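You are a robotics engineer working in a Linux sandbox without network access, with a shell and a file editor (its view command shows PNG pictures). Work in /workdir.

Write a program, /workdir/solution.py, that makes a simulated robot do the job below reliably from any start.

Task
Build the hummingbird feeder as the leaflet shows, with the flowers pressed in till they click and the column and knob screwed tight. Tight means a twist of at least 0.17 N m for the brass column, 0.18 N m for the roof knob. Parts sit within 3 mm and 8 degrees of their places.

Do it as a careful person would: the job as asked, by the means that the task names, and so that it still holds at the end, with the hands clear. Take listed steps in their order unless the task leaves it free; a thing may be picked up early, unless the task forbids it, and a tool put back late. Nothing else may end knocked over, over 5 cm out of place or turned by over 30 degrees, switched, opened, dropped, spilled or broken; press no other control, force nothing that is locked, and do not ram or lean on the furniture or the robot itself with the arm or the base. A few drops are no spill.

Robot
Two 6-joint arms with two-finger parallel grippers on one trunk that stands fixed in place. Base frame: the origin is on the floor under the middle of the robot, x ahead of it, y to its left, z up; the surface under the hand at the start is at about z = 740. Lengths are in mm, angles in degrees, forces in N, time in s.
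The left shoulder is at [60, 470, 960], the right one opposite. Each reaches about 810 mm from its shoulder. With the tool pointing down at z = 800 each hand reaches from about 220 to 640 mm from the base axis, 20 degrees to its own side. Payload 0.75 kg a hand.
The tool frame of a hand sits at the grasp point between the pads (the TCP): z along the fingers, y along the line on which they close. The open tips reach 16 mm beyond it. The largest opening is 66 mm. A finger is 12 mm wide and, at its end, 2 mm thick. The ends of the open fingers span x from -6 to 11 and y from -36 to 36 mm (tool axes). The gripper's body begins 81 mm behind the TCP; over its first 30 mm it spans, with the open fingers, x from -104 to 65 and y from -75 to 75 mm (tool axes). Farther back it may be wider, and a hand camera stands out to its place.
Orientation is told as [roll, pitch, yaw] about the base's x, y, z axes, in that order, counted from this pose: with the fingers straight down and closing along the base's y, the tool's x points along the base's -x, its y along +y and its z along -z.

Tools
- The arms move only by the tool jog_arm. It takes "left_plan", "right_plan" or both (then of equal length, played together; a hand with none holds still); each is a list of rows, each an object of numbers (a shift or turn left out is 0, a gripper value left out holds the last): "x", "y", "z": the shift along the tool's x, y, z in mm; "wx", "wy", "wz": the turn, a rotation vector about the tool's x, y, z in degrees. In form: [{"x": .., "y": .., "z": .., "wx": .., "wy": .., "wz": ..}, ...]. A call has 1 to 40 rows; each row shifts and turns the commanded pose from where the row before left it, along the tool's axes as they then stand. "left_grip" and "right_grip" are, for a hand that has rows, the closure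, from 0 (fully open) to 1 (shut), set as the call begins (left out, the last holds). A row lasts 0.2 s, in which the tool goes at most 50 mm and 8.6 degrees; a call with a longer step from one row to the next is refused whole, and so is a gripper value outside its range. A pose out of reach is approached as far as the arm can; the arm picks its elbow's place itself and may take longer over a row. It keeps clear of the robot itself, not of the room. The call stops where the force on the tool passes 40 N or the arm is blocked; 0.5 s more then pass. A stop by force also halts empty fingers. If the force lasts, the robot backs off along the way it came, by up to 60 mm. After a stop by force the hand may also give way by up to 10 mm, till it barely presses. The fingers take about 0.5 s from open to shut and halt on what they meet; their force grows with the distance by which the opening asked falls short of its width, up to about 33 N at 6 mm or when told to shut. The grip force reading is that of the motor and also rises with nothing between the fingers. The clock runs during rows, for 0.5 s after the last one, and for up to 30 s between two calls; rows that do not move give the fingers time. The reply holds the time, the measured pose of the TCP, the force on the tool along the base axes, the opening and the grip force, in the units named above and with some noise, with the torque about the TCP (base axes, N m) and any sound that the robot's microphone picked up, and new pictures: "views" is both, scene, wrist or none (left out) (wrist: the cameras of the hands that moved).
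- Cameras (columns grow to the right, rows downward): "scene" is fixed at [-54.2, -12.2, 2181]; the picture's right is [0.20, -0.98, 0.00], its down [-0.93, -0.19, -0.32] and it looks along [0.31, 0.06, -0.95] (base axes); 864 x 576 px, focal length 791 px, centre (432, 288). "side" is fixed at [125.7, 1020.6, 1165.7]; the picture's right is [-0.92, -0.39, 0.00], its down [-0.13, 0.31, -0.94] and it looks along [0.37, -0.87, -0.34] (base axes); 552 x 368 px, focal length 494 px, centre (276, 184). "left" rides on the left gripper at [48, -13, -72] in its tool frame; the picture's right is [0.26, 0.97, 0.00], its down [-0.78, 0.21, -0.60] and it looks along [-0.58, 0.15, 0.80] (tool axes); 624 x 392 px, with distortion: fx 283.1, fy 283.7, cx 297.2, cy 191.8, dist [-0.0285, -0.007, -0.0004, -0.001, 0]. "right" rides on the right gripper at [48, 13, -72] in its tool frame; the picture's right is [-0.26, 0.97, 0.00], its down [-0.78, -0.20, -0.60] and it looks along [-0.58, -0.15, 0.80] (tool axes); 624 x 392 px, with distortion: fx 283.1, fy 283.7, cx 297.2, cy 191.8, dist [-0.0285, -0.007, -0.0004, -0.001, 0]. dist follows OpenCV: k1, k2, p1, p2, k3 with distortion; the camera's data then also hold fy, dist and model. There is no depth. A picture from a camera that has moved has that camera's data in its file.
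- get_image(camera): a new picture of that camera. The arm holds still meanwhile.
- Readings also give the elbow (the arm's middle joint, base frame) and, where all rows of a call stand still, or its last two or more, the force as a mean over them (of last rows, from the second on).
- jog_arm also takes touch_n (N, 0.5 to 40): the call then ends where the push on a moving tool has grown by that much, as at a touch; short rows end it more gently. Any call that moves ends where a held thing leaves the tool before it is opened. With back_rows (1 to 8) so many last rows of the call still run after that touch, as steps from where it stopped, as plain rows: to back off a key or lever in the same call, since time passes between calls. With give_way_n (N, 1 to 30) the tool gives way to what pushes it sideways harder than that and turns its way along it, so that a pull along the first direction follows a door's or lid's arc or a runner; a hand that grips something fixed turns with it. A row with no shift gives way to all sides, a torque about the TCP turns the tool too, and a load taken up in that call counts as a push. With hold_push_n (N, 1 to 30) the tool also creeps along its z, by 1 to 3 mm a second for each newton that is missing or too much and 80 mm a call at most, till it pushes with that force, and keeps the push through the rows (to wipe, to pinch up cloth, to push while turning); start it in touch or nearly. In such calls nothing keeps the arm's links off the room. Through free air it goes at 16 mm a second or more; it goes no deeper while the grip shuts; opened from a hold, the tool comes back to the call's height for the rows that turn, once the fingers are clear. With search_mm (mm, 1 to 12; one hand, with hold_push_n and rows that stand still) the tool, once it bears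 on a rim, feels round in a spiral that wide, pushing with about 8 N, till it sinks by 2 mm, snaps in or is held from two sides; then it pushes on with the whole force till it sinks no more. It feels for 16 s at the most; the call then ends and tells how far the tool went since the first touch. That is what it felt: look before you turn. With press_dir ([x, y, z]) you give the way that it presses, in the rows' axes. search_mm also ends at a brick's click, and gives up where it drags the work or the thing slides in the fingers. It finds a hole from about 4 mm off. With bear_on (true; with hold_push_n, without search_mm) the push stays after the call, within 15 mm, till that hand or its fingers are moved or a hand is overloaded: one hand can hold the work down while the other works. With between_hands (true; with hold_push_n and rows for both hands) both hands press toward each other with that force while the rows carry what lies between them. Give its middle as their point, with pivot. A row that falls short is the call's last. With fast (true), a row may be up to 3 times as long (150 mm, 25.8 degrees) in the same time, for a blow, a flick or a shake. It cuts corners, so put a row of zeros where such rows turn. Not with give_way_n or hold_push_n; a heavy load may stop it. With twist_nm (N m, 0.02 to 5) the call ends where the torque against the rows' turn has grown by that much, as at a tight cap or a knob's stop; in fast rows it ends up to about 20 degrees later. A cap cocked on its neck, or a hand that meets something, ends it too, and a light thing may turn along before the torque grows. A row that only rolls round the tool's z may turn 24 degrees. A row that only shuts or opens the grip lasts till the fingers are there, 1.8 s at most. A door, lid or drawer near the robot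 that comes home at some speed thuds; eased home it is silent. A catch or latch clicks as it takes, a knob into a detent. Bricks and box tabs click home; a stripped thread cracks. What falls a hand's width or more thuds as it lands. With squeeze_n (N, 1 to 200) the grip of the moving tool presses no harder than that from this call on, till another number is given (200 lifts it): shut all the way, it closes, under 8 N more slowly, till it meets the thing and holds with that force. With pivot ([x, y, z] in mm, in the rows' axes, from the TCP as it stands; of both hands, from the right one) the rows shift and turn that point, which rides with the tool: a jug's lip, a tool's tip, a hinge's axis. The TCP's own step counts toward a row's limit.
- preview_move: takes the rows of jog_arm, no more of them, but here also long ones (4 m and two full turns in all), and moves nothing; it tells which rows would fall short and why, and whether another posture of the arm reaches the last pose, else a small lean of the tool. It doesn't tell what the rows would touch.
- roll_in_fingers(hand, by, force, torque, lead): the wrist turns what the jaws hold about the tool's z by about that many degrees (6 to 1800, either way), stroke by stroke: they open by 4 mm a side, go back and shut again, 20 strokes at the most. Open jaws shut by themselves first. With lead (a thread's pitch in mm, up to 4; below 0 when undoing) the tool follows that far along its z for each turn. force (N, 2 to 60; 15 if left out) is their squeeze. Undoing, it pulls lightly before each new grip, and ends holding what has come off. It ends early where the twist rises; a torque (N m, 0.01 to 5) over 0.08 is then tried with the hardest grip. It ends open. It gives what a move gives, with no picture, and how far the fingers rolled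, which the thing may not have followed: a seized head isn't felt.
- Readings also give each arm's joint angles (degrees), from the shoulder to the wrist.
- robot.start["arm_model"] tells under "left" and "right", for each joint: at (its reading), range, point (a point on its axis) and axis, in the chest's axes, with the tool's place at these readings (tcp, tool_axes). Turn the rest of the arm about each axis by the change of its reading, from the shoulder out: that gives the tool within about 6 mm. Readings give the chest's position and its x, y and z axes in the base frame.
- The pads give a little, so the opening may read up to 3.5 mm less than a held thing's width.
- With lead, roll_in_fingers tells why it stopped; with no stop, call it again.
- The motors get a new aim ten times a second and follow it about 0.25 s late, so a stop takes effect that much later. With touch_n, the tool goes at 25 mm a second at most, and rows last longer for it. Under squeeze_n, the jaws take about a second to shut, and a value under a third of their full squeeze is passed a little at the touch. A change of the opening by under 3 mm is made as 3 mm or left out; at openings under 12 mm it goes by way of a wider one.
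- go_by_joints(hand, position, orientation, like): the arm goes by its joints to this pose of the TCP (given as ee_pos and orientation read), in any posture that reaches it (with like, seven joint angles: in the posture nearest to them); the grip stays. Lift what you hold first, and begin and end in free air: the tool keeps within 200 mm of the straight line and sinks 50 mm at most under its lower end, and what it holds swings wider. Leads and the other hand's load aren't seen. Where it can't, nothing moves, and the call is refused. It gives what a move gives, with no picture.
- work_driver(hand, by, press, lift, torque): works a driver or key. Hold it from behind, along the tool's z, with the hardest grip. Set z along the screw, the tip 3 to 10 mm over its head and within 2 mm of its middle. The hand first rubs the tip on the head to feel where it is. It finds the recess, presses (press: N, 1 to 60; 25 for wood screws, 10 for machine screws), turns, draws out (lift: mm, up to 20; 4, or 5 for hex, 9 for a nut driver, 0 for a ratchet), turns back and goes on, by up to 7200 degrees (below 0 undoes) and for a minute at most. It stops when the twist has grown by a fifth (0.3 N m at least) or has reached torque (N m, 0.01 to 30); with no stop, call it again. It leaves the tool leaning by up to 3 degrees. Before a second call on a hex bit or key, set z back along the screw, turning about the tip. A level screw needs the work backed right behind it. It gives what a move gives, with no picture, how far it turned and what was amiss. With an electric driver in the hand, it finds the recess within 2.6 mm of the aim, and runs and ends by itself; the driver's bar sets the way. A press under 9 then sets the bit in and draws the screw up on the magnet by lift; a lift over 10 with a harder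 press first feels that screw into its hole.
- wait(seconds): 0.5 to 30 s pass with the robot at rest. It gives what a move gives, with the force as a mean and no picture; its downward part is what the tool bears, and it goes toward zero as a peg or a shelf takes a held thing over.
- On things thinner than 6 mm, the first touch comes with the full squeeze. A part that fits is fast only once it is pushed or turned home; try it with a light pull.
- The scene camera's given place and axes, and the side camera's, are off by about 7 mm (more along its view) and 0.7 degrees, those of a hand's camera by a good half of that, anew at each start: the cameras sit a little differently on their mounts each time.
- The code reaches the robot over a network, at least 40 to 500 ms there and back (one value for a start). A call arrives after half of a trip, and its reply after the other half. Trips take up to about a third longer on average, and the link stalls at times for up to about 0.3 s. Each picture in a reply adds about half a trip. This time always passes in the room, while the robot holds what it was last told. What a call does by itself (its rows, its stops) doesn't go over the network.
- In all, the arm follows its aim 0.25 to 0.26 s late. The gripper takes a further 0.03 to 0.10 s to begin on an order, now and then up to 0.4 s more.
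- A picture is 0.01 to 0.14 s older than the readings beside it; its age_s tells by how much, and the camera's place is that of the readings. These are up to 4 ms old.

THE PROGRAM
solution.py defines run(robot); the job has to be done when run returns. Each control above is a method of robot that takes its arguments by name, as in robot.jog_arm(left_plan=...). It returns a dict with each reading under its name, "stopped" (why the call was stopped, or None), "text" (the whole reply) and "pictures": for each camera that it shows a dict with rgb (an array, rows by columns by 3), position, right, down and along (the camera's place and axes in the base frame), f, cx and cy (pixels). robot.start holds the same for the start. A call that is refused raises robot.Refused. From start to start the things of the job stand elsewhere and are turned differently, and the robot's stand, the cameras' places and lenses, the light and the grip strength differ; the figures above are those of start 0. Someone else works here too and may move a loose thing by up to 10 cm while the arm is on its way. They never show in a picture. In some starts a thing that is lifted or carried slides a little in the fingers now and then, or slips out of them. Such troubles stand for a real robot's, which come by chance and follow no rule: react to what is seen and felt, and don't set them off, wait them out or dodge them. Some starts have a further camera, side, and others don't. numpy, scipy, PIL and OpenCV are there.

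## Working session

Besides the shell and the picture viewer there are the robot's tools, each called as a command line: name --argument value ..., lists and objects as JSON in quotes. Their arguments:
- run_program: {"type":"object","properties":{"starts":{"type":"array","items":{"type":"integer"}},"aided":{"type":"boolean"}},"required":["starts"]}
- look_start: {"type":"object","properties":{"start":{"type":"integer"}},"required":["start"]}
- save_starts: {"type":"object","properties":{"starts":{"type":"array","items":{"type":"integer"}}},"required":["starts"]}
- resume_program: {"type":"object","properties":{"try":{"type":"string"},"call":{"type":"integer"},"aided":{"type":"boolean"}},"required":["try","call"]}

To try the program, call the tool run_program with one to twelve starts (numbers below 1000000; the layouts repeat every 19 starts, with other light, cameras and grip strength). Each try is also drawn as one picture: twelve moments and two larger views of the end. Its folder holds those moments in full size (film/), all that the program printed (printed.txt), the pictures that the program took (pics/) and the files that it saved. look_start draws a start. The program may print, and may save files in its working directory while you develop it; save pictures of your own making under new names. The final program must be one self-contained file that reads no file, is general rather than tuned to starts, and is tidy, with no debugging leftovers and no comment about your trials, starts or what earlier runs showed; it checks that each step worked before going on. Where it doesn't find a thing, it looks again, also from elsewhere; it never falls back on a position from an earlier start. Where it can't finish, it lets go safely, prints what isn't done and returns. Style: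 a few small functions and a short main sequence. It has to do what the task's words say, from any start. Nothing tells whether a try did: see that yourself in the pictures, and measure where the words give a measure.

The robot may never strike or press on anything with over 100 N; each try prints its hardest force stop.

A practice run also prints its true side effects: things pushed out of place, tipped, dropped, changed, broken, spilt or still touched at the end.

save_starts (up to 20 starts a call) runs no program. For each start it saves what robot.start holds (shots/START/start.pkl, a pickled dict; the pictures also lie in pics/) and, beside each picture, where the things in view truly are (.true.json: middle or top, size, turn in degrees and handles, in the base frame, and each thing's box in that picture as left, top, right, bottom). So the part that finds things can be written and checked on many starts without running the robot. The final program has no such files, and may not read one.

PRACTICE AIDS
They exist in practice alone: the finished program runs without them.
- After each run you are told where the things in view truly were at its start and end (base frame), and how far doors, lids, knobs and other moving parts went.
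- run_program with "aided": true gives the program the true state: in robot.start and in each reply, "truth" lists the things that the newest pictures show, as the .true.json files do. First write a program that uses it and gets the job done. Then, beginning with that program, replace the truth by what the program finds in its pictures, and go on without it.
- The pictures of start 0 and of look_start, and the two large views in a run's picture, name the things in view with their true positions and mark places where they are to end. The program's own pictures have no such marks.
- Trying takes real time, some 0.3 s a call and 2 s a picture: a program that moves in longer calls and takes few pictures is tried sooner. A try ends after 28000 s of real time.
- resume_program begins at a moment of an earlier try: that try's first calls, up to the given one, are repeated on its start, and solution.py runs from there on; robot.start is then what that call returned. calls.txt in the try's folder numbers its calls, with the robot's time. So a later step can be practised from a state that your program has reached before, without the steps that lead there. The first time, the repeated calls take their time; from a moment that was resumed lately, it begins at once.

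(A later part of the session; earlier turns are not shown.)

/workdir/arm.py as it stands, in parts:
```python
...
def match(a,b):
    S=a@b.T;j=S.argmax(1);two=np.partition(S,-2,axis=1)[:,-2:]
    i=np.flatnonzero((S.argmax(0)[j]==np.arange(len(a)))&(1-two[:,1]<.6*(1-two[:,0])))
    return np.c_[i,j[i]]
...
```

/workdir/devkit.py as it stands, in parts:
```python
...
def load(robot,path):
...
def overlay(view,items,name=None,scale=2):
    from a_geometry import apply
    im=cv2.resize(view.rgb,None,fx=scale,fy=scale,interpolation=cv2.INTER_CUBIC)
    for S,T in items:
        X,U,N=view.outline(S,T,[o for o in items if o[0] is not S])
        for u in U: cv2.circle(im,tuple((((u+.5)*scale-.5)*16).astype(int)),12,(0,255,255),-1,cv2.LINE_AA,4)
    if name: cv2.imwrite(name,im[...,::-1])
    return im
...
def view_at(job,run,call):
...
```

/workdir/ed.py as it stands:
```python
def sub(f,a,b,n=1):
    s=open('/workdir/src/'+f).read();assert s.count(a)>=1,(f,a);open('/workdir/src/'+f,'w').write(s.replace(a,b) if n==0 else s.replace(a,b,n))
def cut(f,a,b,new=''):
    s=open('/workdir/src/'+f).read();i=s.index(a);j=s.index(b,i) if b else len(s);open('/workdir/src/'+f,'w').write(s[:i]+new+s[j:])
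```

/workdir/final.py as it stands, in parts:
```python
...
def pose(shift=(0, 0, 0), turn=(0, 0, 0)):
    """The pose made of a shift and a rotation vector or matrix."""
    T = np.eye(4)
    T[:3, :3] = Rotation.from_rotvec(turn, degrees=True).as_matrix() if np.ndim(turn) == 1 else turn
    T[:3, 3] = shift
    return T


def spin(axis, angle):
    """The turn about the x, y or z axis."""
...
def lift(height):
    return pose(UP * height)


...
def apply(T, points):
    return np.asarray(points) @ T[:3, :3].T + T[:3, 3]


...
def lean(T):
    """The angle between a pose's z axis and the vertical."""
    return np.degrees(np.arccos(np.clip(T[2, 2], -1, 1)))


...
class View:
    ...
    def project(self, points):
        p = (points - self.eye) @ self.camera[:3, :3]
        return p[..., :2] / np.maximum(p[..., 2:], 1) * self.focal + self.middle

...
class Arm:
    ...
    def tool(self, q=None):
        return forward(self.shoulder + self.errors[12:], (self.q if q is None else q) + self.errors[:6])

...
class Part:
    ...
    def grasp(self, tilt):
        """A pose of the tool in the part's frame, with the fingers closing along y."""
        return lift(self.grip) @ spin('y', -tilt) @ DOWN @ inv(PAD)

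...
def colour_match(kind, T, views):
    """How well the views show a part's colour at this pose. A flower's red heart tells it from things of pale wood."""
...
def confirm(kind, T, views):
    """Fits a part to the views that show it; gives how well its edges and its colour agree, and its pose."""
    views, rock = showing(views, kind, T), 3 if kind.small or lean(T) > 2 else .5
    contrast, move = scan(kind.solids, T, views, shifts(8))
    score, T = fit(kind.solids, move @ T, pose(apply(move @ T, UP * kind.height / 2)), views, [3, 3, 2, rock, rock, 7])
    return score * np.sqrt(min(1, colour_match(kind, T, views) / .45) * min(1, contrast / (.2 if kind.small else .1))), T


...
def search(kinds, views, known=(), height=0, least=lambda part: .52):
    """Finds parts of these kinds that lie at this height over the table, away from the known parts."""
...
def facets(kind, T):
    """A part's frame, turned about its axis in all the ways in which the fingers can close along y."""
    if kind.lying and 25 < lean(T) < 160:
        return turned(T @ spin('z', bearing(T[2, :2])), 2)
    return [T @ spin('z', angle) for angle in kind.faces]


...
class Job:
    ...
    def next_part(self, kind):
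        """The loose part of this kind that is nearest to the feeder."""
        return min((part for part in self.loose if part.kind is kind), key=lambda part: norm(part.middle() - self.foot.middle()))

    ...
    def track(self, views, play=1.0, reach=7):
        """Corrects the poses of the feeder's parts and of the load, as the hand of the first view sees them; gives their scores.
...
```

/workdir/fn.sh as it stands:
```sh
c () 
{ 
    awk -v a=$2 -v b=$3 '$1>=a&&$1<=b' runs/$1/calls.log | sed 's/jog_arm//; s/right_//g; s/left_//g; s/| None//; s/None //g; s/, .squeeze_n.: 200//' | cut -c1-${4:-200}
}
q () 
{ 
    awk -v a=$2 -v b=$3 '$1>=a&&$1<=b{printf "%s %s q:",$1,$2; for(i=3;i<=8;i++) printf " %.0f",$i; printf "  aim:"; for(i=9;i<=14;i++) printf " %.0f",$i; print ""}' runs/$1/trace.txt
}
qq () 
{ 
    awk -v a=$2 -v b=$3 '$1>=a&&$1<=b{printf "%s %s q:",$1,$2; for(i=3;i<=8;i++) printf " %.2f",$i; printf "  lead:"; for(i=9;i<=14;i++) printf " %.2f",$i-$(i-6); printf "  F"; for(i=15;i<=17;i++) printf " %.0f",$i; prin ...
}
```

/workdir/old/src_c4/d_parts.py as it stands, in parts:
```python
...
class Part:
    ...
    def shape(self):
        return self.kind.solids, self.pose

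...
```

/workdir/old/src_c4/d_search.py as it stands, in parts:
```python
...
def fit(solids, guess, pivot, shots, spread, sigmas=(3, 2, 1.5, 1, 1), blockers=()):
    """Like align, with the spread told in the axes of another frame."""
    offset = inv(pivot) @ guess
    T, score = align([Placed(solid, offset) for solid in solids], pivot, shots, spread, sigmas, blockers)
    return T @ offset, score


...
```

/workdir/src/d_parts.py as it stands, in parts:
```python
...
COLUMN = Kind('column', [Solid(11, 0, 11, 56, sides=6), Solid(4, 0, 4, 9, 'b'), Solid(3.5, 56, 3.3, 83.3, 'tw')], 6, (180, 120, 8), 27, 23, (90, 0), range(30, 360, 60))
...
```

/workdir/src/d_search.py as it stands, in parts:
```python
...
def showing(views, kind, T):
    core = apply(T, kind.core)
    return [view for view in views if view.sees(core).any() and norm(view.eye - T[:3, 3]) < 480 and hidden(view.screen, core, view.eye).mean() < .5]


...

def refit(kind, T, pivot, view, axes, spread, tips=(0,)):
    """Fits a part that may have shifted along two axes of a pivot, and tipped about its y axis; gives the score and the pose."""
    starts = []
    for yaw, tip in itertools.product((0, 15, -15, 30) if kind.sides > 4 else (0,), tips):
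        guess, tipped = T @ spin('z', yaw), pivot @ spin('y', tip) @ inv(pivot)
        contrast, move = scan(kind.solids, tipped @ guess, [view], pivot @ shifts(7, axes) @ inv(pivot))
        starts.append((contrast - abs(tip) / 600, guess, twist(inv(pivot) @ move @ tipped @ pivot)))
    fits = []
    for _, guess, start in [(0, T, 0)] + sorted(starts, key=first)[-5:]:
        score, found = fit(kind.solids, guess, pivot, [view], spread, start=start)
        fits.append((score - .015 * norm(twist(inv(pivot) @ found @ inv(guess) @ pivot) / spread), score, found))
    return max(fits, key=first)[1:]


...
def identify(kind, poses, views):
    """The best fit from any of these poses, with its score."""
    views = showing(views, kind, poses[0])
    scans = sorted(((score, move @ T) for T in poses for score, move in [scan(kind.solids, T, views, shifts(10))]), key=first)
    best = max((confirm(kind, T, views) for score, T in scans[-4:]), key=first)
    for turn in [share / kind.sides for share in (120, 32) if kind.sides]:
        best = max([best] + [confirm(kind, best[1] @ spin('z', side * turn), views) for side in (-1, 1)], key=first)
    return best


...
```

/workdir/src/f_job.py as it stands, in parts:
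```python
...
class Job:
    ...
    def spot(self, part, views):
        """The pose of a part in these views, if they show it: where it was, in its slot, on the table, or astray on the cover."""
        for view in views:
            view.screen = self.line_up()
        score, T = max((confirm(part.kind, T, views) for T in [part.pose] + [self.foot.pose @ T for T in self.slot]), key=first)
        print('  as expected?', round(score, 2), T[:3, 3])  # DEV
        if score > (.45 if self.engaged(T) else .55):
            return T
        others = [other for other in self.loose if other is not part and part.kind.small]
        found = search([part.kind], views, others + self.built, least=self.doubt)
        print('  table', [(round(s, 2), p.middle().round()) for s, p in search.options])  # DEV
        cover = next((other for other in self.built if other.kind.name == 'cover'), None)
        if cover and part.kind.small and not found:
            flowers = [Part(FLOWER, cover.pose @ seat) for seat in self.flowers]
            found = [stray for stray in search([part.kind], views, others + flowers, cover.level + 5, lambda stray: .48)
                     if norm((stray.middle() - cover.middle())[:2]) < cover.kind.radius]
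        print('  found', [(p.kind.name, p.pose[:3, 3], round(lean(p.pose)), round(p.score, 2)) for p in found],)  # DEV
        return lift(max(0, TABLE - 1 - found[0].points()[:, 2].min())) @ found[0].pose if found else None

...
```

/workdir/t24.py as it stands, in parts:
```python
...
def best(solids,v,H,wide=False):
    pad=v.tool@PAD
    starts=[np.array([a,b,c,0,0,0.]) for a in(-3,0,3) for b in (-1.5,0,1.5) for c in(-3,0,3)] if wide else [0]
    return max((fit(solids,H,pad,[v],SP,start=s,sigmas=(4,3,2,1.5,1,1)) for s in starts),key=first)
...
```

View /workdir/v/m.png

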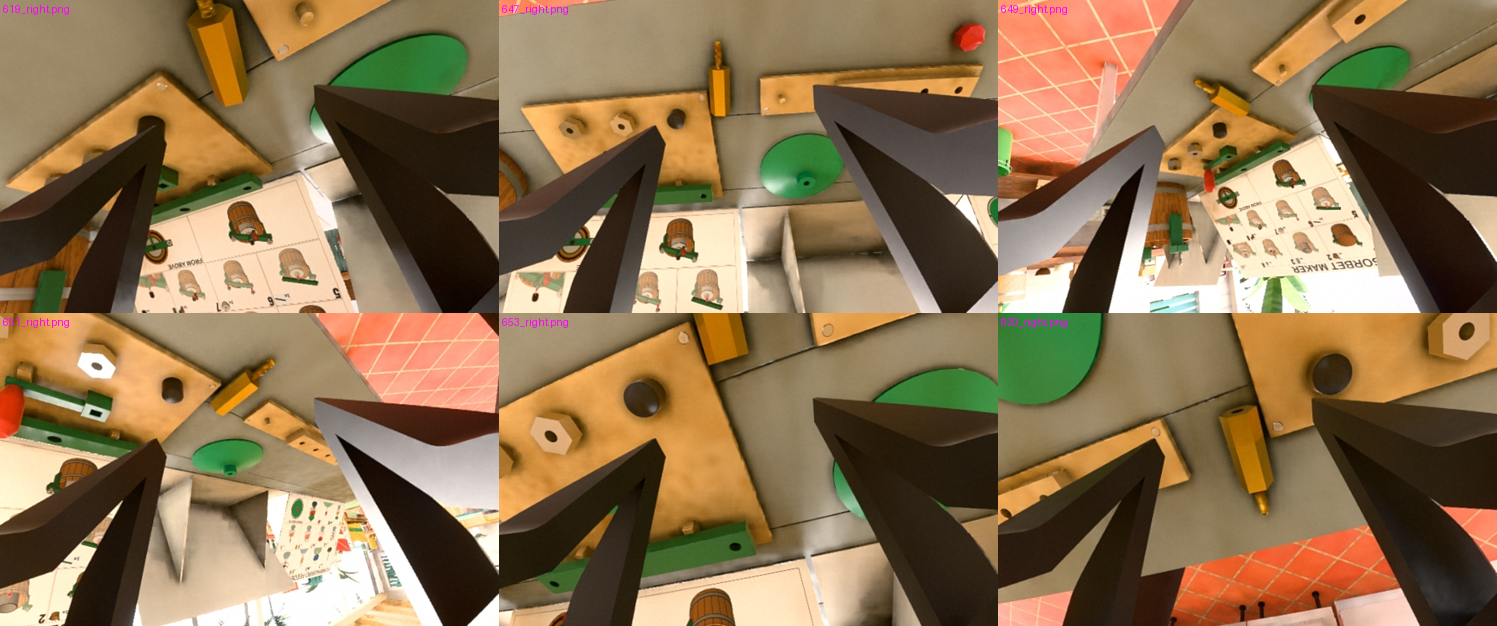

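```bash
cd /workdir && cat > t61.py <<'EOF'
from devkit import *
from h_build import *
run='048_start48'
job=load(None,f'runs/{run}/state_10.pkl')
def flip(kind,T):
    about=pose(apply(T,kind.grip*UP));return about@spin('z',180)@inv(about)@T
for calls in ((596,598,600),(628,630,632),(664,666,668)):
    views=[view_at(job,run,c) for c in calls]
    part=job.next_part(COLUMN)
    found=search([COLUMN],views,[o for o in job.loose if o is not part and o.kind.small]+job.built,least=job.doubt)
    T=found[0].pose
    for P in (T,flip(COLUMN,T)):
        s,Q=confirm(COLUMN,P,views)
        print(calls,round(s,2),Q[:3,3],Q[:3,2],round(colour_match(COLUMN,Q,views),2),[round(fit([so],Q,Q,views,[.01]*6)[0],2) for so in COLUMN.solids])
EOF
python t61.py
```

```text
(596, 598, 600) 0.7 [ 380.54 -428.81  748.57] [ 1.   -0.08  0.05] 0.66 [np.float64(0.79), np.float64(0.44), np.float64(0.22)]
(596, 598, 600) 0.73 [ 436.36 -432.93  751.04] [-1.    0.07 -0.04] 0.81 [np.float64(0.77), np.float64(0.22), np.float64(0.68)]
(628, 630, 632) 0.69 [ 380.47 -428.76  748.71] [ 1.   -0.08  0.05] 0.65 [np.float64(0.78), np.float64(0.51), np.float64(0.21)]
(628, 630, 632) 0.73 [ 436.19 -432.89  751.15] [-1.    0.07 -0.04] 0.83 [np.float64(0.79), np.float64(0.2), np.float64(0.68)]
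(664, 666, 668) 0.79 [ 436.09 -432.81  751.34] [-1.    0.07 -0.04] 0.83 [np.float64(0.77), np.float64(0.27), np.float64(0.7)]
(664, 666, 668) 0.63 [ 380.49 -428.57  748.87] [ 1.   -0.08  0.04] 0.64 [np.float64(0.77), np.float64(0.58), np.float64(0.24)]
```

```bash
cd /workdir && python - <<'EOF'
from ed import *
sub('d_search.py','''def refit(''','''def either_way(kind, T, views):
    """The same, but the lying column, whose body looks alike from both ends, is also tried end for end."""
    if kind is not COLUMN or lean(T) < 45:
        return confirm(kind, T, views)
    options = [confirm(kind, P, views) for P in (T, T @ lift(56) @ spin('x', 180))]
    studs = [fit(kind.solids[-1:], P, P, showing(views, kind, P), [.3] * 6)[0] for score, P in options]
    return max(zip(studs, options), key=lambda pair: pair[0] / 2 + pair[1][0])[1]


def refit(''')
sub('d_search.py','''for side in (-1, 1)], key=first)
    return best
''','''for side in (-1, 1)], key=first)
    return either_way(kind, best[1], views) if kind is COLUMN else best
''')
sub('f_job.py','''max((confirm(part.kind, T, views) for T in [part.pose]''','''max((either_way(part.kind, T, views) for T in [part.pose]''')
EOF
python t61.py; for r in 048_start47 048_start51 048_start53; do echo == $r; grep -n -B14 -A8 '^Trouble' runs/$r/log.txt | cut -c1-200; done
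```

```text
(596, 598, 600) 0.78 [ 436.24 -432.92  751.28] [-1.    0.07 -0.05] 0.82 [np.float64(0.78), np.float64(0.21), np.float64(0.67)]
(596, 598, 600) 0.62 [ 380.43 -428.86  748.77] [ 1.   -0.07  0.04] 0.66 [np.float64(0.78), np.float64(0.46), np.float64(0.22)]
(628, 630, 632) 0.78 [ 436.22 -432.86  751.33] [-1.    0.07 -0.05] 0.83 [np.float64(0.79), np.float64(0.18), np.float64(0.67)]
(628, 630, 632) 0.62 [ 380.43 -428.76  748.78] [ 1.   -0.08  0.04] 0.65 [np.float64(0.79), np.float64(0.51), np.float64(0.22)]
(664, 666, 668) 0.78 [ 436.12 -432.81  751.36] [-1.    0.07 -0.04] 0.83 [np.float64(0.77), np.float64(0.27), np.float64(0.7)]
(664, 666, 668) 0.63 [ 380.47 -428.57  748.86] [ 1.   -0.08  0.04] 0.64 [np.float64(0.77), np.float64(0.59), np.float64(0.25)]
== 048_start47
225-   peck [-0.5  0.  -0.3] [-0.4  0.  -0.4] [-0.4  0.1 -0.3] [-0.5  0.2 -0.3] [-1.8, 1.1, 4.9]
226-   peck [-1.   0.1 -0.3] [-1.   0.1 -0.3] [-1.1  0.4 -0.3] [-1.3  0.5 -0.3] [-1.4, -1.3, 3.0]
227-  hold [ 0.09  0.01 -0.29 -0.16  0.12 -0.26] 0.66 26.5
228-  track [0.72 0.72 0.71] [-0.46  0.36  2.29  0.34 -0.54 -0.01] other [-2.53  0.45 -1.65] [ 0.17 -0.49 -2.62] hold [ 0.1  -0.1  -0.2   0.12  0.26  0.06] top [ 0.1 -0.2  0.  -0. ] [0.   0.   0.   0.
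229-   peck [ 0.7  0.8 -0.2] [ 0.7  0.9 -0.2] [ 0.6  1.  -0.2] [ 0.5  1.1 -0.2] [-1.6, 0.5, 3.3]
230-   peck [-0.7  1.3 -0.6] [-0.5  1.  -0.6] [-0.3  0.9 -0.7] [2.1, -1.0, 15.1]
231-   peck [-0.  -0.3 -0.3] [ 0.1 -0.3 -0.3] [ 0.1 -0.4 -0.4] [-0.  -0.3 -0.3] [1.6, -2.1, 7.4]
232-   peck [0.1 0.4 3.4] [0.1 0.5 0.5] [-0.1  0.6 -0.4] [-0.1  0.6 -0.4] [1.0, 0.9, 9.3]
233-   peck [ 0.5 -0.2 -0.4] [ 0.5 -0.3 -0.5] [ 0.4 -0.2 -0.5] [ 0.3 -0.2 -0.5] [5.1, -2.7, 6.5]
234-   peck [-0.1  0.3 -0.5] [ 0.   0.1 -0.6] [ 0.   0.1 -0.6] [ 0.   0.1 -0.6] [0.5, -1.1, 10.4]
235-   peck [ 0.5 -0.5  1. ] [ 0.6 -0.1 -0.2] [ 0.7 -0.3 -0.3] [ 0.7 -0.3 -0.3] [3.6, -2.2, 10.4]
236-   peck [ 0.3 -0.6 -0.4] [ 0.3 -0.7 -0.4] [ 0.4 -0.7 -0.4] [ 0.4 -0.6 -0.4] [2.2, -3.3, 10.7]
237-   peck [ 0.2 -0.4  2. ] [ 0.3 -0.3 -0.6] [ 0.5 -0.5 -0.6] [ 0.4 -0.4 -0.6] [-1.1, 1.8, 6.6]
238-   peck [-0.8  1.1 -0.5] [-0.7  0.9 -0.6] [-0.7  0.9 -0.6] [-0.8  1.1 -0.6] [4.3, -4.6, 4.5]
239:Trouble: the knob does not go in
240-TROUBLE at call 950 
241-  rebase left [ 0.1 -2.3  3.6 -0.6 -1.   1. ]
242-  found feeder [409.68 100.75 739.6 ] -20.0 0.64
243-  track [0.71 0.71] [-0.72  0.15 -0.34  0.07 -0.27 -0.52] other [ 0.51  0.27 -1.02] hold  top [ 0.1 -0.4 -0.2 -0. ] [0.57 0.81 0.   0.74 0.28 0.81 0.51 0.67]
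244-  hold [-0.22  0.13  0.02  0.05 -0.71 -0.2 ] 0.66 26.4
245-  set down [ 0.25  0.19  2.07 -0.12 -0.01 -0.14] [-4.2, 6.8, 1.5]
246-  as expected? 0.61 [326.16 -54.04 741.11]
247-  plan knob left tilt 10 final [410. 101. 981.] cost 3 here 1
== 048_start51
44-  seen [-0.23  0.1  -0.66  0.2   0.11  0.16] 0.72 0.52
45-  gripped 24.8 [ 0.33 -0.28  0.4 ] 32.5
46-  rebase left [ 0.3 -0.7 -0.2  1.9  0.1 -1.1]
47-  hold [-0.17  0.07  4.68  0.16 -0.4  -0.22] 0.75 24.8
48-  track [0.7  0.65 0.77] [-1.2  -2.16 -1.71  0.19  0.12 -0.09] other [1.23 2.51 0.9 ] [1.75 2.26 1.51] hold [ 0.07  0.03 -0.05  0.02 -0.13  0.01] top [ 0.2 -0.3 -0.2 -0. ] [0.71 0.68 0.79 0.76]
49-   peck [ 0.1  0.5 -1.4] [-0.7  1.2 -6.3] [-1.   1.3 -8.7] [-0.5, 1.3, 0.3]
50-   peck [ 1.5 -1.1  1.2] [ 0.   0.4 -5.2] [-0.1  0.4 -5.8] [-0.   0.5 -7.4] [1.1, -1.2, 1.9]
51-  lowered 1 [ 0.61  0.62  1.13 -0.13 -0.12 -0.15] [1.2, -2.2, 6.3]
52-  track [0.75 0.75] [-0.03 -0.42 -1.08  0.07  0.16  0.1 ] other [0.82 1.9  0.88] hold  top [-0.1  0.2  0.4 -0.2] [0.62 0.   0.   0.78]
53-  top 0.78 0.65 0.5
54-== checkpoint 4 call 215 t 432
55-  plan basin left tilt 0 final [393. 101. 853.] cost 0 here 0
56-  seen [-0.5   0.41 -0.76  0.01 -0.4  -0.04] 0.86 0.73
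57-  gripped 25.1 [-0.58  0.48 -0.74] 32.5
58:Trouble: no free way for the left hand
59-TROUBLE at call 226 
60-  found feeder [393.48 102.89 740.13] 0.0 0.77
61-  track [0.84 0.84] [-0.04  0.33 -0.42  0.15  0.32 -0.02] other [-0.11 -0.56  0.23] hold  top [-0.   0.2  0.9  0.1] [0.78 0.87 0.   0.84]
62-  hold [-0.78  0.01 -0.51 -0.26  0.01 -0.52] 0.73 25.1
63-  set down [ 0.97  0.23 -0.53  0.07 -0.27  0.02] [-9.6, 1.4, 11.2]
64-  as expected? 0.82 [461.29 430.91 740.23]
65-  plan basin left tilt 0 final [393. 103. 854.] cost 0 here 0
66-  seen [-0.56 -0.07 -0.35  0.13  0.2   0.26] 0.8 0.49
== 048_start53
1-calibration 3101 1213 568 0.136
2-== checkpoint survey call 38 t 113
3-  site [514.01 -48.08] -> [379.85 -65.  ] [623. 516.] 110.0 room 82.0
4-  plan spacer left tilt 0 final [365. 210. 740.] cost 0 here 0
5-  seen [ 0.22 -0.08  0.08  0.    0.02  0.01] 0.07 0.16
6:Trouble: the spacer is not where it was
7-TROUBLE at call 41 
8-  found feeder [514.82 -48.07 739.93] -3.0 0.56
9-  track [0.61 0.61] [ 1.8  -1.01 -1.39  0.07  0.27 -0.1 ] other [0.47 0.49 0.01] [-0.77  1.23  0.64] [-1.56  1.66  0.63] hold  top [-0.  -0.  -0.6 -1.7] [0.61]
10-  as expected? 0.03 [379.17  22.69 742.18]
11-  table [(np.float64(0.66), array([436.,  28., 758.]))]
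12-  found [('spacer', array([436.21,  27.85, 740.54]), 0, np.float64(0.66))]
13-  site [515.83 -49.1 ] -> [379.85 -70.  ] [628. 512.] 88.0 room 79.0
14-  plan flower right tilt 0 final [ 475. -290.  740.] cost 0 here 0
--
108-  touched 27.0 6.8
109-  gripped 26.3 [ 2.43 -0.   -0.77] 31.0
110-  hold [ 0.41  0.01  0.21  0.16 -0.26  0.02] 0.64 26.3
111-  track [0.61 0.61 0.68] [-3.04  1.33 -0.6  -0.08  0.05  0.04] other [ 2.63 -1.93  0.4 ] [ 4.17 -0.99  0.1 ] hold [ 0.04 -0.04 -0.02  0.29 -0.05 -0.01] top [ 0.1 -0.1  0.4 -0.4] [0.57 0.   0.   0.
112-   peck [ 0.7  1.4 -0.2] [-0.2  0.4 -5.4] [-1.3  0.1 -7. ] [-5.7, -7.7, -0.3]
113-   press [-0.26 -0.1  -2.27] [-2.7, -4.9, 1.8]
114-   press [ 0.29 -0.69 -2.92] [0.2, -2.8, 5.6]
115-   press [ 0.29 -1.09 -4.32] [5.2, 6.3, 14.0]
116-   press [ 0.21 -1.19 -4.42] [1.9, 1.2, 11.8]
117-   press [ 0.08 -1.36 -4.49] [3.5, 3.6, 17.8]
118-   press [ 0.18 -1.46 -5.29] [-1.1, -2.4, 17.0]
119-   eased [ 0.32 -1.5  -5.17] [2.4, 2.8, 11.3]
120-== checkpoint 7 call 416 t 876
121-  plan flower right tilt 10 final [409. -37. 875.] cost 2 here 0
122:Trouble: no free way for the left hand
123-TROUBLE at call 416 
124-  found feeder [380.31 -66.52 740.45] -1.0 0.59
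125-  track [0.68 0.68] [ 1.19 -2.55 -0.69  0.03  0.32 -0.91] other [-0.01  1.23 -0.05] [-1.42  3.05  1.18] [-1.98  3.2   0.51] hold  top [-0.4 -0.1  0.5 -1.4] [0.62 0.71 0.   0.69 0.31 0.75]
126-  as expected? 0.2 [ 478.81 -299.85  738.93]
127-  table [(np.float64(0.61), array([ 477., -300.,  750.])), (np.float64(0.44), array([ 477., -301.,  750.])), (np.float64(0.3), array([ 411., -168.,  748.])), (np.float64(0.19), array([ 421., -484.
128-  found [('flower', array([ 466.82, -293.71,  744.39]), 65, np.float64(0.61))]
129-  plan flower right tilt -25 final [413. -40. 875.] cost 59 here 46
130-  seen [-0.39 -2.4   0.25 -5.13  1.35  2.89] 0.62 0.56
```

```bash
cd /workdir && . fn.sh; c 048_start51 222 228 170;  c 048_start53 412 419 170; sed -n 196,227p runs/048_start47/log.txt | cut -c1-260; sed -n 247,262p runs/048_start47/log.txt | cut -c1-260
```

```text
222 448.6  {'plan': 3} | [486.7, 214.3, 770.2] [0.0, -0.4, -88.1] [0.5, -0.6, 1.5] [0.1, 0.18, -0.02] 34.8 0.0  
223 449.4  {'plan': 1} | [486.2, 213.8, 769.8] [0.0, -0.6, -88.3] [6.1, -4.5, -2.1] [0.12, 0.07, 0.0] 34.8 0.0  
224 450.3  {'plan': 1} | [484.8, 214.9, 768.8] [-0.2, -0.4, -88.3] [7.0, -4.3, -1.9] [0.05, 0.11, 0.02] 34.8 0.0  
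225 451.4  {'plan': 1, 'grip': 1.0} | [484.7, 215.2, 768.9] [-0.2, -0.3, -88.3] [1.6, -0.9, -0.7] [-0.11, -0.13, 0.02] 25.1 32.5  
226 452.5  {'plan': 2} | [483.0, 216.3, 808.6] [-0.5, -0.2, -88.3] [-2.0, 0.9, -4.5] [-0.06, -0.15, -0.01] 25.1 33.0  
227 455.2  {'plan': 6} | [481.2, 216.8, 869.5] [-0.5, -0.2, -88.4] [-0.5, 0.4, -4.2] [-0.09, -0.18, 0.0] 25.1 32.8  
228 456.1  {'plan': 1, 'grip': 0.0} | [330.0, -432.4, 1026.0] [-3.9, -0.3, 10.1] [-0.6, 1.2, -4.1] [-0.03, -0.15, 0.04] 65.9 0.0  
412 870.8  {'plan': 3} | [407.2, -90.1, 895.7] [0.0, 13.6, 116.7] [-1.1, -2.4, 17.0] [-0.03, 0.11, 0.03] 26.3 31.7  heard: snap
413 872.2  {'plan': 3} | [407.3, -90.1, 895.8] [0.0, 13.7, 116.8] [2.4, 2.8, 11.3] [-0.19, 0.26, 0.0] 26.3 31.7  
414 873.4  {'plan': 1, 'grip': 0.43484848484848493} | [406.4, -90.4, 894.8] [0.1, 13.6, 116.8] [0.7, -0.3, 1.8] [-0.17, 0.06, -0.02] 37.3 0.0  
415 874.9  {'plan': 4} | [398.8, -79.6, 922.1] [1.7, 14.0, 117.6] [-5.2, -8.0, -1.0] [0.13, -0.06, 0.02] 37.3 0.0  
416 876.1  {'plan': 1, 'grip': 0.0} | [398.7, -79.1, 922.1] [1.9, 14.2, 117.6] [-2.3, -3.7, 0.0] [0.1, 0.0, 0.02] 66.1 0.0  
417 880.2  {'plan': 4} | [230.6, -58.8, 992.2] [2.9, -43.4, -18.6] [-0.1, -0.7, -3.3] [-0.11, -0.05, -0.05] 66.1 0.0  
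418 881.1  {'plan': 1, 'grip': 0.0} | [230.3, -58.8, 992.7] [2.8, -43.4, -18.6] [0.7, -1.3, -3.1] [-0.1, -0.06, -0.12] 66.1 0.2  
419 882.7  {'plan': 4, 'grip': 0.0} | [230.5, -58.7, 1027.9] [3.2, -43.5, -19.4] [0.6, 0.2, -3.1] [-0.11, -0.06, -0.09] 66.1 0.0  
  top 0.69 0.42 -0.2
== checkpoint 13 call 672 t 1166
  plan knob left tilt 10 final [409.  99. 982.] cost 2 here 0
  seen [ 1.4  -0.5   1.21  0.14 -0.04 -2.69] 0.61 0.76
  touched 26.7 7.2
  gripped 26.5 [-0.53  0.1   1.08] 33.0
  hold [ 0.07  0.53 -1.18 -0.47  0.44  0.28] 0.66 26.5
  track [0.69 0.69 0.73] [ 0.1   0.94  2.1   0.32 -0.56  0.  ] other [-2.26  0.83 -1.86] [ 0.6  -0.67 -2.31] hold [-0.22  0.01  0.34 -0.2  -0.18  0.33] top [ 0.1 -0.2  0.1 -0. ] [0.   0.   0.   0.   0.   0.27 0.53 0.74 0.69]
   peck [ 0.3 -0.5 -0.6] [ 0.3 -0.5 -0.6] [-0.1 -0.1 -0.6] [-0.1  0.3 -0.7] [0.5, -0.3, 3.6]
   peck [ 0.1 -0.9 -0.7] [ 0.1 -0.9 -0.7] [-0.3 -0.5 -0.7] [-0.3 -0.  -0.7] [4.5, -5.3, 9.0]
   peck [ 1.2 -0.5 -0.7] [ 1.3 -0.7 -0.7] [ 1.3 -0.8 -0.7] [ 1.2 -0.8 -0.7] [-0.3, -0.6, 5.3]
   peck [-0.5  0.6 -0.6] [-0.4  0.5 -0.6] [-0.5  0.6 -0.6] [-1.5  1.3 -0.5] [-3.2, 4.2, 0.1]
   peck [ 0.7 -0.8 -0.5] [ 0.8 -0.9 -0.6] [ 0.9 -1.  -0.6] [ 0.9 -1.1 -0.6] [-4.0, 2.7, 9.0]
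   peck [-0.2  0.1 -0.5] [-0.1 -0.1 -0.5] [-0.1 -0.1 -0.5] [-0.1 -0.1 -0.5] [0.5, -1.9, 7.6]
   peck [ 0.8 -0.9  2.2] [ 1.1 -0.1 -0.5] [ 1.1 -0.1 -0.5] [ 1.1 -0.2 -0.6] [1.5, -1.9, 12.4]
   peck [ 0.3  0.1 -0.6] [ 0.3 -0.  -0.5] [ 0.3 -0.  -0.5] [ 0.1  0.1 -0.5] [-0.4, 2.3, 4.2]
   peck [ 0.1 -0.7 -0.6] [ 0.1 -0.8 -0.7] [ 0.2 -0.9 -0.6] [ 0.3 -0.9 -0.7] [0.9, -1.4, 15.5]
   peck [-0.8  0.4 -0.8] [-0.7  0.3 -0.7] [-0.8  0.4 -0.8] [-0.9  0.4 -0.8] [-0.8, 1.0, 4.3]
  hold [ 0.03 -0.05 -0.47 -0.15  0.21 -0.22] 0.69 26.5
  rebase right [-0.6  0.1 -1.8  1.2  0.1 -1. ]
  track [0.65 0.7  0.73] [-0.16  0.41  1.65  0.32 -0.55 -0.01] other [-2.62  0.55 -2.13] [ 0.26 -1.16 -2.34] hold [-0.12 -0.03  0.26 -0.13 -0.76  0.13] top [ 0.  -0.2  0.7 -0. ] [0.   0.   0.   0.   0.   0.16 0.52 0.73 0.72]
   peck [-0.6  0.6  0.1] [-0.4  0.6  0. ] [-0.6  0.8  0.1] [-0.8  1.   0. ] [-1.1, -0.2, -0.1]
   peck [ 0.5 -0.6  1.6] [ 0.3 -0.5 -0.1] [ 0.5 -0.6 -0.2] [ 0.5 -0.6 -0.2] [2.0, -1.9, 7.0]
   peck [ 0.5 -0.2  1.6] [ 0.9 -0.4 -0.3] [ 1.  -0.5 -0.3] [ 0.9 -0.5 -0.3] [-2.1, 2.2, 8.5]
   peck [-0.  -0.1 -0.3] [ 0.  -0.2 -0.4] [ 0.1 -0.2 -0.4] [ 0.1 -0.2 -0.4] [1.4, -2.8, 7.9]
   peck [ 1.4 -0.5  0.7] [ 1.5 -0.5 -0.1] [ 1.7 -0.6 -0.1] [ 1.7 -0.6 -0.1] [-1.8, 0.1, 6.4]
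   peck [ 0.7  0.1 -0.2] [ 0.7  0.1 -0.2] [ 0.6  0.3 -0.2] [ 0.4  0.4 -0.3] [5.2, -3.5, 9.2]
   peck [-0.1  0.4 -0.2] [-0.1  0.4 -0.2] [-0.1  0.3 -0.1] [-0.1  0.3 -0.2] [1.8, -0.3, 9.9]
   peck [ 0.1 -0.  -0.2] [ 0.6 -0.  -0.3] [ 0.6  0.2 -0.3] [ 0.5  0.2 -0.3] [3.4, -3.7, 4.6]
   peck [-0.5  0.  -0.3] [-0.4  0.  -0.4] [-0.4  0.1 -0.3] [-0.5  0.2 -0.3] [-1.8, 1.1, 4.9]
   peck [-1.   0.1 -0.3] [-1.   0.1 -0.3] [-1.1  0.4 -0.3] [-1.3  0.5 -0.3] [-1.4, -1.3, 3.0]
  hold [ 0.09  0.01 -0.29 -0.16  0.12 -0.26] 0.66 26.5
  plan knob left tilt 10 final [410. 101. 981.] cost 3 here 1
  seen [ 1.04 -0.58  1.24 -0.3   0.1   0.41] 0.67 0.81
  touched 27.5 7.1
  gripped 26.9 [-0.79  0.27  2.83] 30.8
  hold [ 0.76  0.2  -2.02  0.24 -0.86 -0.44] 0.65 26.9
  track [0.72 0.69 0.71] [ 0.37  0.5   1.75  0.34 -0.62 -0.01] other [-2.42  0.72 -1.55] [ 0.37 -0.3  -2.31] hold [-0.13  0.05  0.12  0.25 -0.11 -0.3 ] top [ 0.1 -0.2  0.6 -0. ] [0.   0.   0.   0.   0.   0.   0.55 0.72 0.7 ]
   peck [ 0.6 -0.2  0.4] [ 0.5 -0.4  0.2] [ 0.5 -0.5  0.1] [ 0.3 -0.4  0.1] [2.5, -2.4, 9.7]
   peck [-0.1 -1.2  0.9] [-0.2 -0.9 -0.1] [-0.3 -0.9 -0.1] [-0.2 -1.  -0.1] [-1.1, -0.2, 9.9]
   peck [ 1.3 -0.8  3.5] [ 0.8 -1.1  0.8] [ 0.8 -0.8 -0.4] [ 0.7 -0.8 -0.5] [2.5, -1.3, 10.0]
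   peck [-0.9 -0.3 -0.4] [-0.7 -0.6 -0.4] [-0.7 -0.5 -0.4] [-0.7 -0.5 -0.4] [-0.7, 0.1, 6.8]
   peck [-0.3  0.4 -0.3] [-0.2  0.4 -0.4] [-0.3  0.5 -0.5] [-0.4  0.5 -0.5] [7.3, -5.6, 10.5]
   peck [ 0.2 -0.1  0.5] [ 0.5 -0.2 -0.3] [ 0.6 -0.2 -0.3] [ 0.3  0.2 -0.4] [4.2, -4.0, 13.0]
   peck [-0.   0.3 -0.5] [ 0.1  0.  -0.6] [ 0.1  0.  -0.6] [ 0.   0.1 -0.6] [-1.7, 1.6, 7.1]
   peck [ 1.  -0.3 -0.4] [ 1.  -0.4 -0.4] [ 1.1 -0.3 -0.4] [ 0.2  0.5 -0.4] [1.0, -1.2, 1.2]
   peck [ 1.2 -0.3 -0.5] [ 0.5  0.3 -2.2] [-0.   0.8 -2.5] [ 0.6  1.5 -3.2] [4.7, -4.4, 1.4]
  lowered 1 [-0.27  0.02  0.18 -0.06  0.17  0.22] [7.7, -8.0, 2.3]
```

```bash
cd /workdir && grep get_image runs/048_start47/calls.log | awk '$1>672{printf "%s ",$1}'; cat > t62.py <<'EOF'
from devkit import *
from h_build import *
run='048_start47'
job=load(None,f'runs/{run}/state_13.pkl')
calls=[int(a) for a in sys.argv[1:]]
views=[view_at(job,run,c) for c in calls]
arm=views[0].arm
part=job.next_part(KNOB)
arm.q=views[0].q
arm.load=part;arm.hold=inv(part.grasp(10))
best=max((refit(KNOB,arm.tool()@inv(F@part.grasp(10)),arm.tool()@PAD,views[0],(0,2),[2,.6,2,.5,3,.5],tips=range(-32,33,8)) for F in facets(KNOB,HERE)[:1]),key=first)
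print(best[0]);arm.hold=inv(arm.tool())@best[1]
job.track(views);job.track(views)
ims=[]
for v in views:
    T=views[0].tool@arm.hold
    im=overlay(v,[(p.kind.solids,p.pose) for p in job.built[-2:]]+[(KNOB.solids,T)],scale=4)
    c=(v.project(apply(job.foot.pose,250*UP))*4).astype(int)
    x0=int(np.clip(c[0]-300,0,im.shape[1]-600));y0=int(np.clip(c[1]-350,0,im.shape[0]-700))
    ims.append(im[y0:y0+700,x0:x0+600])
cv2.imwrite('v/m.png',np.hstack(ims)[...,::-1])
print((inv(job.foot.pose)@T).round(2),[(inv(job.foot.pose)@p.pose)[:3,3] for p in job.built])
EOF
```

```text
675 689 691 694 778 781 784 868 871 874 955 957 960 971 974 976 979 981 983 986 998 1000 1003 1078 1079 1082 1093 1100 1107 1114 1122 1129 1135 1140 1146 1152 1158 1165 1172 1207 1209 
```

```bash
cd /workdir && python t62.py 778 781 784 | cut -c1-250
```

```text
0.6938015438922994
  track [0.64 0.63 0.69] [ 0.2   0.54  2.21  0.25 -0.29 -0.01] other [-3.73  0.33 -1.71] [-0.2  -0.56 -2.62] hold [-0.33  0.01  0.72 -0.09 -0.09  0.3 ] top [ 0.  -0.3  0.  -0. ] [0.   0.   0.   0.   0.   0.16 0.51 0.68 0.7 ]
  track [0.65 0.71 0.69] [-0.09  0.5   2.3   0.37 -0.56 -0.02] other [-3.04  0.43 -1.83] [ 0.33 -0.62 -2.72] hold [ 0.01  0.01 -0.06 -0.02 -0.07 -0.02] top [ 0.  -0.3  0.1 -0. ] [0.   0.   0.   0.   0.   0.16 0.58 0.71 0.67]
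[[ -0.71  -0.7   -0.     0.71]
 [  0.7   -0.71  -0.01   1.51]
 [  0.01  -0.01   1.   273.87]
 [  0.     0.     0.     1.  ]] [array([0., 0., 0.]), array([-0.,  0., 18.]), array([-0.,  0., 52.]), array([-0.,  0., 86.]), array([ -0.,   0., 106.]), array([  0.,  -0., 134.]), array([  0.05,  -0.27, 154.08]), array([ -0.04,   0.27, 192.11])]
```

View /workdir/v/m.png

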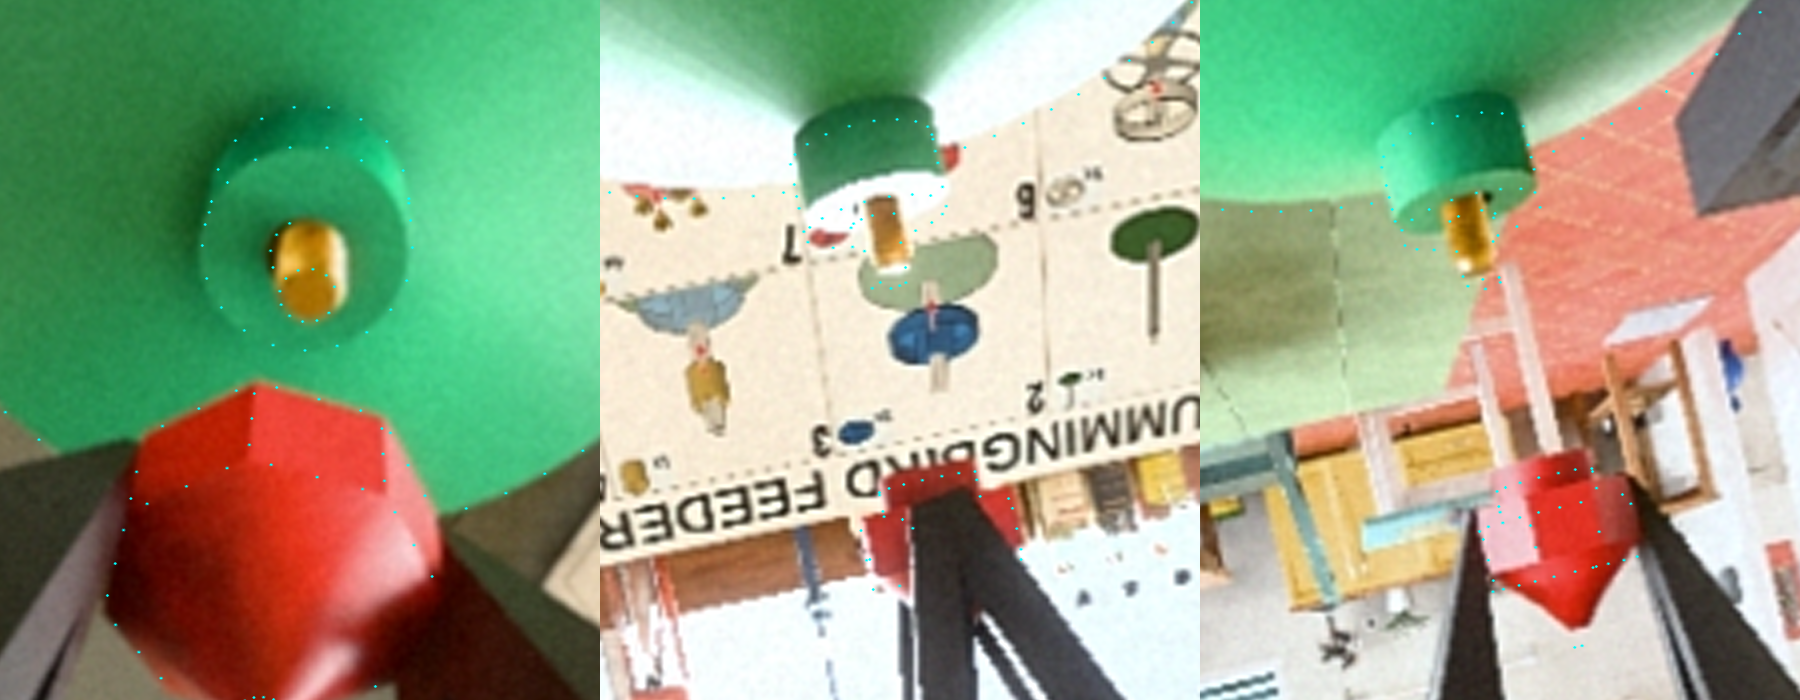

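```bash
cd /workdir && cat > t63.py <<'EOF'
import glob,re,collections,numpy as np
S=collections.defaultdict(list)
for f in sorted(glob.glob('runs/04[4-9]*/log.txt')+glob.glob('runs/05*/log.txt')):
    kind=None;n=0;last=None
    for l in list(open(f))+['end']:
        m=re.match(r'  plan (\w+)',l)
        if l.startswith('   peck'):
            n+=1;last=[float(x) for x in re.findall(r'\[([^\]]*)\]',l)[-2].split()];continue
        if n and not l.startswith('  jog'):
            S[kind].append((n,f[5:-8],np.round(last,1)));n=0
        if m: kind=m.group(1)
for k,v in S.items():
    print(k,sorted(collections.Counter(x[0] for x in v).items()))
    for x in v:
        if x[0]>=7: print('    ',x)
EOF
python t63.py
```

```text
ant [(2, 38), (3, 7), (4, 1), (9, 1), (10, 1), (14, 1), (19, 1)]
     (10, '044_start10', array([-0.3, -1. , -0.4]))
     (19, '044_start10', array([ 2.3, -1.5, -0.6]))
     (9, '045_start24', array([-0.5,  0.5, -6.5]))
     (14, '047_start40', array([ 1. , -0.6, -0.3]))
spacer [(2, 44), (3, 2), (5, 1)]
perch [(2, 40), (3, 6), (4, 1), (11, 1), (12, 1), (13, 1)]
     (12, '044_start11', array([ 0.6, -0. , -0.1]))
     (13, '045_start24', array([ 1.2, -0.1, -0.7]))
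     (11, '045_start24', array([ 0.3,  0.7, -0.8]))
basin [(2, 29), (3, 8), (4, 2), (5, 1), (6, 1), (7, 1), (8, 1), (9, 3), (10, 3), (11, 12), (12, 2), (13, 3), (15, 2), (16, 1), (18, 2)]
     (15, '044_start13', array([ 1.6, -0.5, -0. ]))
     (12, '044_start13', array([ 1.7, -0.5, -0.2]))
     (11, '044_start13', array([ 1.4,  0. , -0.8]))
     (10, '044_start13', array([-0.3,  0.1, -2. ]))
     (12, '044_start13', array([ 0.9, -0.1, -0.4]))
     (11, '044_start13', array([ 0.8, -0.6, -0.2]))
     (18, '044_start13', array([-0. , -0.6, -0.7]))
     (11, '044_start13', array([ 1.3, -0.2, -1. ]))
     (16, '044_start13', array([ 1.3, -0.4, -0.3]))
     (13, '044_start13', array([ 1.6, -0.2, -0.1]))
     (13, '044_start13', array([ 1.4, -0.5, -0.3]))
     (11, '044_start6', array([ 0.8,  0.4, -0.3]))
     (15, '044_start6', array([ 1.1,  0.1, -0.1]))
     (18, '044_start6', array([ 2. , -0.4, -0.4]))
     (9, '044_start6', array([-0.1, -0.3, -4. ]))
     (11, '044_start8', array([ 2.6, -1.1, -0.3]))
     (9, '044_start8', array([ 0.7, -1.1, -3.5]))
     (9, '044_start9', array([-0.3, -1.2, -3.2]))
     (11, '045_start24', array([ 1.9, -0.9, -0.5]))
     (11, '045_start24', array([ 0.6,  0.4, -0.3]))
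     (11, '045_start24', array([ 1.9, -1.1, -0.6]))
     (11, '045_start24', array([ 1.4, -0.4, -0.2]))
     (11, '045_start24', array([ 0.5,  0.5, -0.3]))
     (11, '045_start24', array([ 1.1,  0.2, -0.2]))
     (13, '045_start24', array([ 0.5,  0.5, -0.5]))
     (10, '045_start24', array([ 0.6, -1. , -2.4]))
     (11, '045_start24', array([ 1.3, -0.1, -0.4]))
     (10, '045_start24', array([-0.8,  0.2,  0.4]))
     (7, '045_start31', array([-1. ,  1.8, -5.3]))
     (8, '046_start45', array([-0.8,  0.1, -8.4]))
cover [(2, 40), (3, 2), (4, 2), (5, 1), (8, 1), (11, 1)]
     (8, '044_start19', array([-0.5,  1.8, -9.7]))
     (11, '045_start21', array([ 2.4, -0. , -1.8]))
flower [(1, 143), (2, 19), (3, 10), (4, 5), (5, 4), (6, 2), (7, 1), (10, 13)]
     (10, '044_start12', array([ 0.2,  0.6, -3.4]))
     (10, '044_start12', array([ 0.7,  0.8, -2.4]))
     (10, '044_start12', array([ 1.1,  2.3, -2.8]))
     (10, '044_start13', array([-0.6, -0.4, -1.9]))
     (10, '044_start13', array([-0.3, -0.3, -2. ]))
     (10, '044_start13', array([-0.7,  0.7, -1.7]))
     (10, '044_start13', array([ 0.7,  1.2, -2.2]))
     (10, '044_start13', array([-0.8, -0.1, -2.3]))
     (10, '044_start13', array([ 0.9, -0.4, -2.5]))
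     (7, '044_start18', array([-0.6,  2.1, -7.4]))
     (10, '045_start21', array([-0.2, -0.7, -4.1]))
     (10, '045_start21', array([ 1.2, -0.1, -4.1]))
     (10, '045_start21', array([-0.6,  1.8, -4.9]))
     (10, '048_start48', array([-0. ,  1. , -1.6]))
column [(1, 39), (2, 4), (4, 1), (10, 1)]
     (10, '044_start10', array([ 0.6,  0.7, -3.2]))
roof [(1, 33), (2, 7), (3, 2), (6, 1), (7, 1), (10, 3)]
     (7, '044_start10', array([-1.7, -0.6, -5.8]))
     (10, '045_start21', array([-0.7, -0.9, -2.5]))
     (10, '045_start21', array([-0.3, -1.2, -2.2]))
     (10, '048_start53', array([-0.5, -0.7, -0.2]))
knob [(1, 26), (2, 9), (3, 1), (4, 2), (7, 3), (8, 1), (9, 1), (10, 4)]
     (7, '044_start10', array([-0.5,  0.2, -4.5]))
     (8, '044_start13', array([-0.1,  0.8, -3. ]))
     (7, '044_start18', array([ 0.4,  0.8, -4.5]))
     (10, '046_start28', array([-0.7,  1.1, -0.2]))
     (7, '046_start28', array([ 0.8,  2.2, -4.1]))
     (10, '048_start47', array([-0.9,  0.4, -0.8]))
     (10, '048_start47', array([-1.3,  0.5, -0.3]))
     (10, '048_start47', array([-0.8,  1.1, -0.6]))
     (9, '048_start47', array([ 0.6,  1.5, -3.2]))
```

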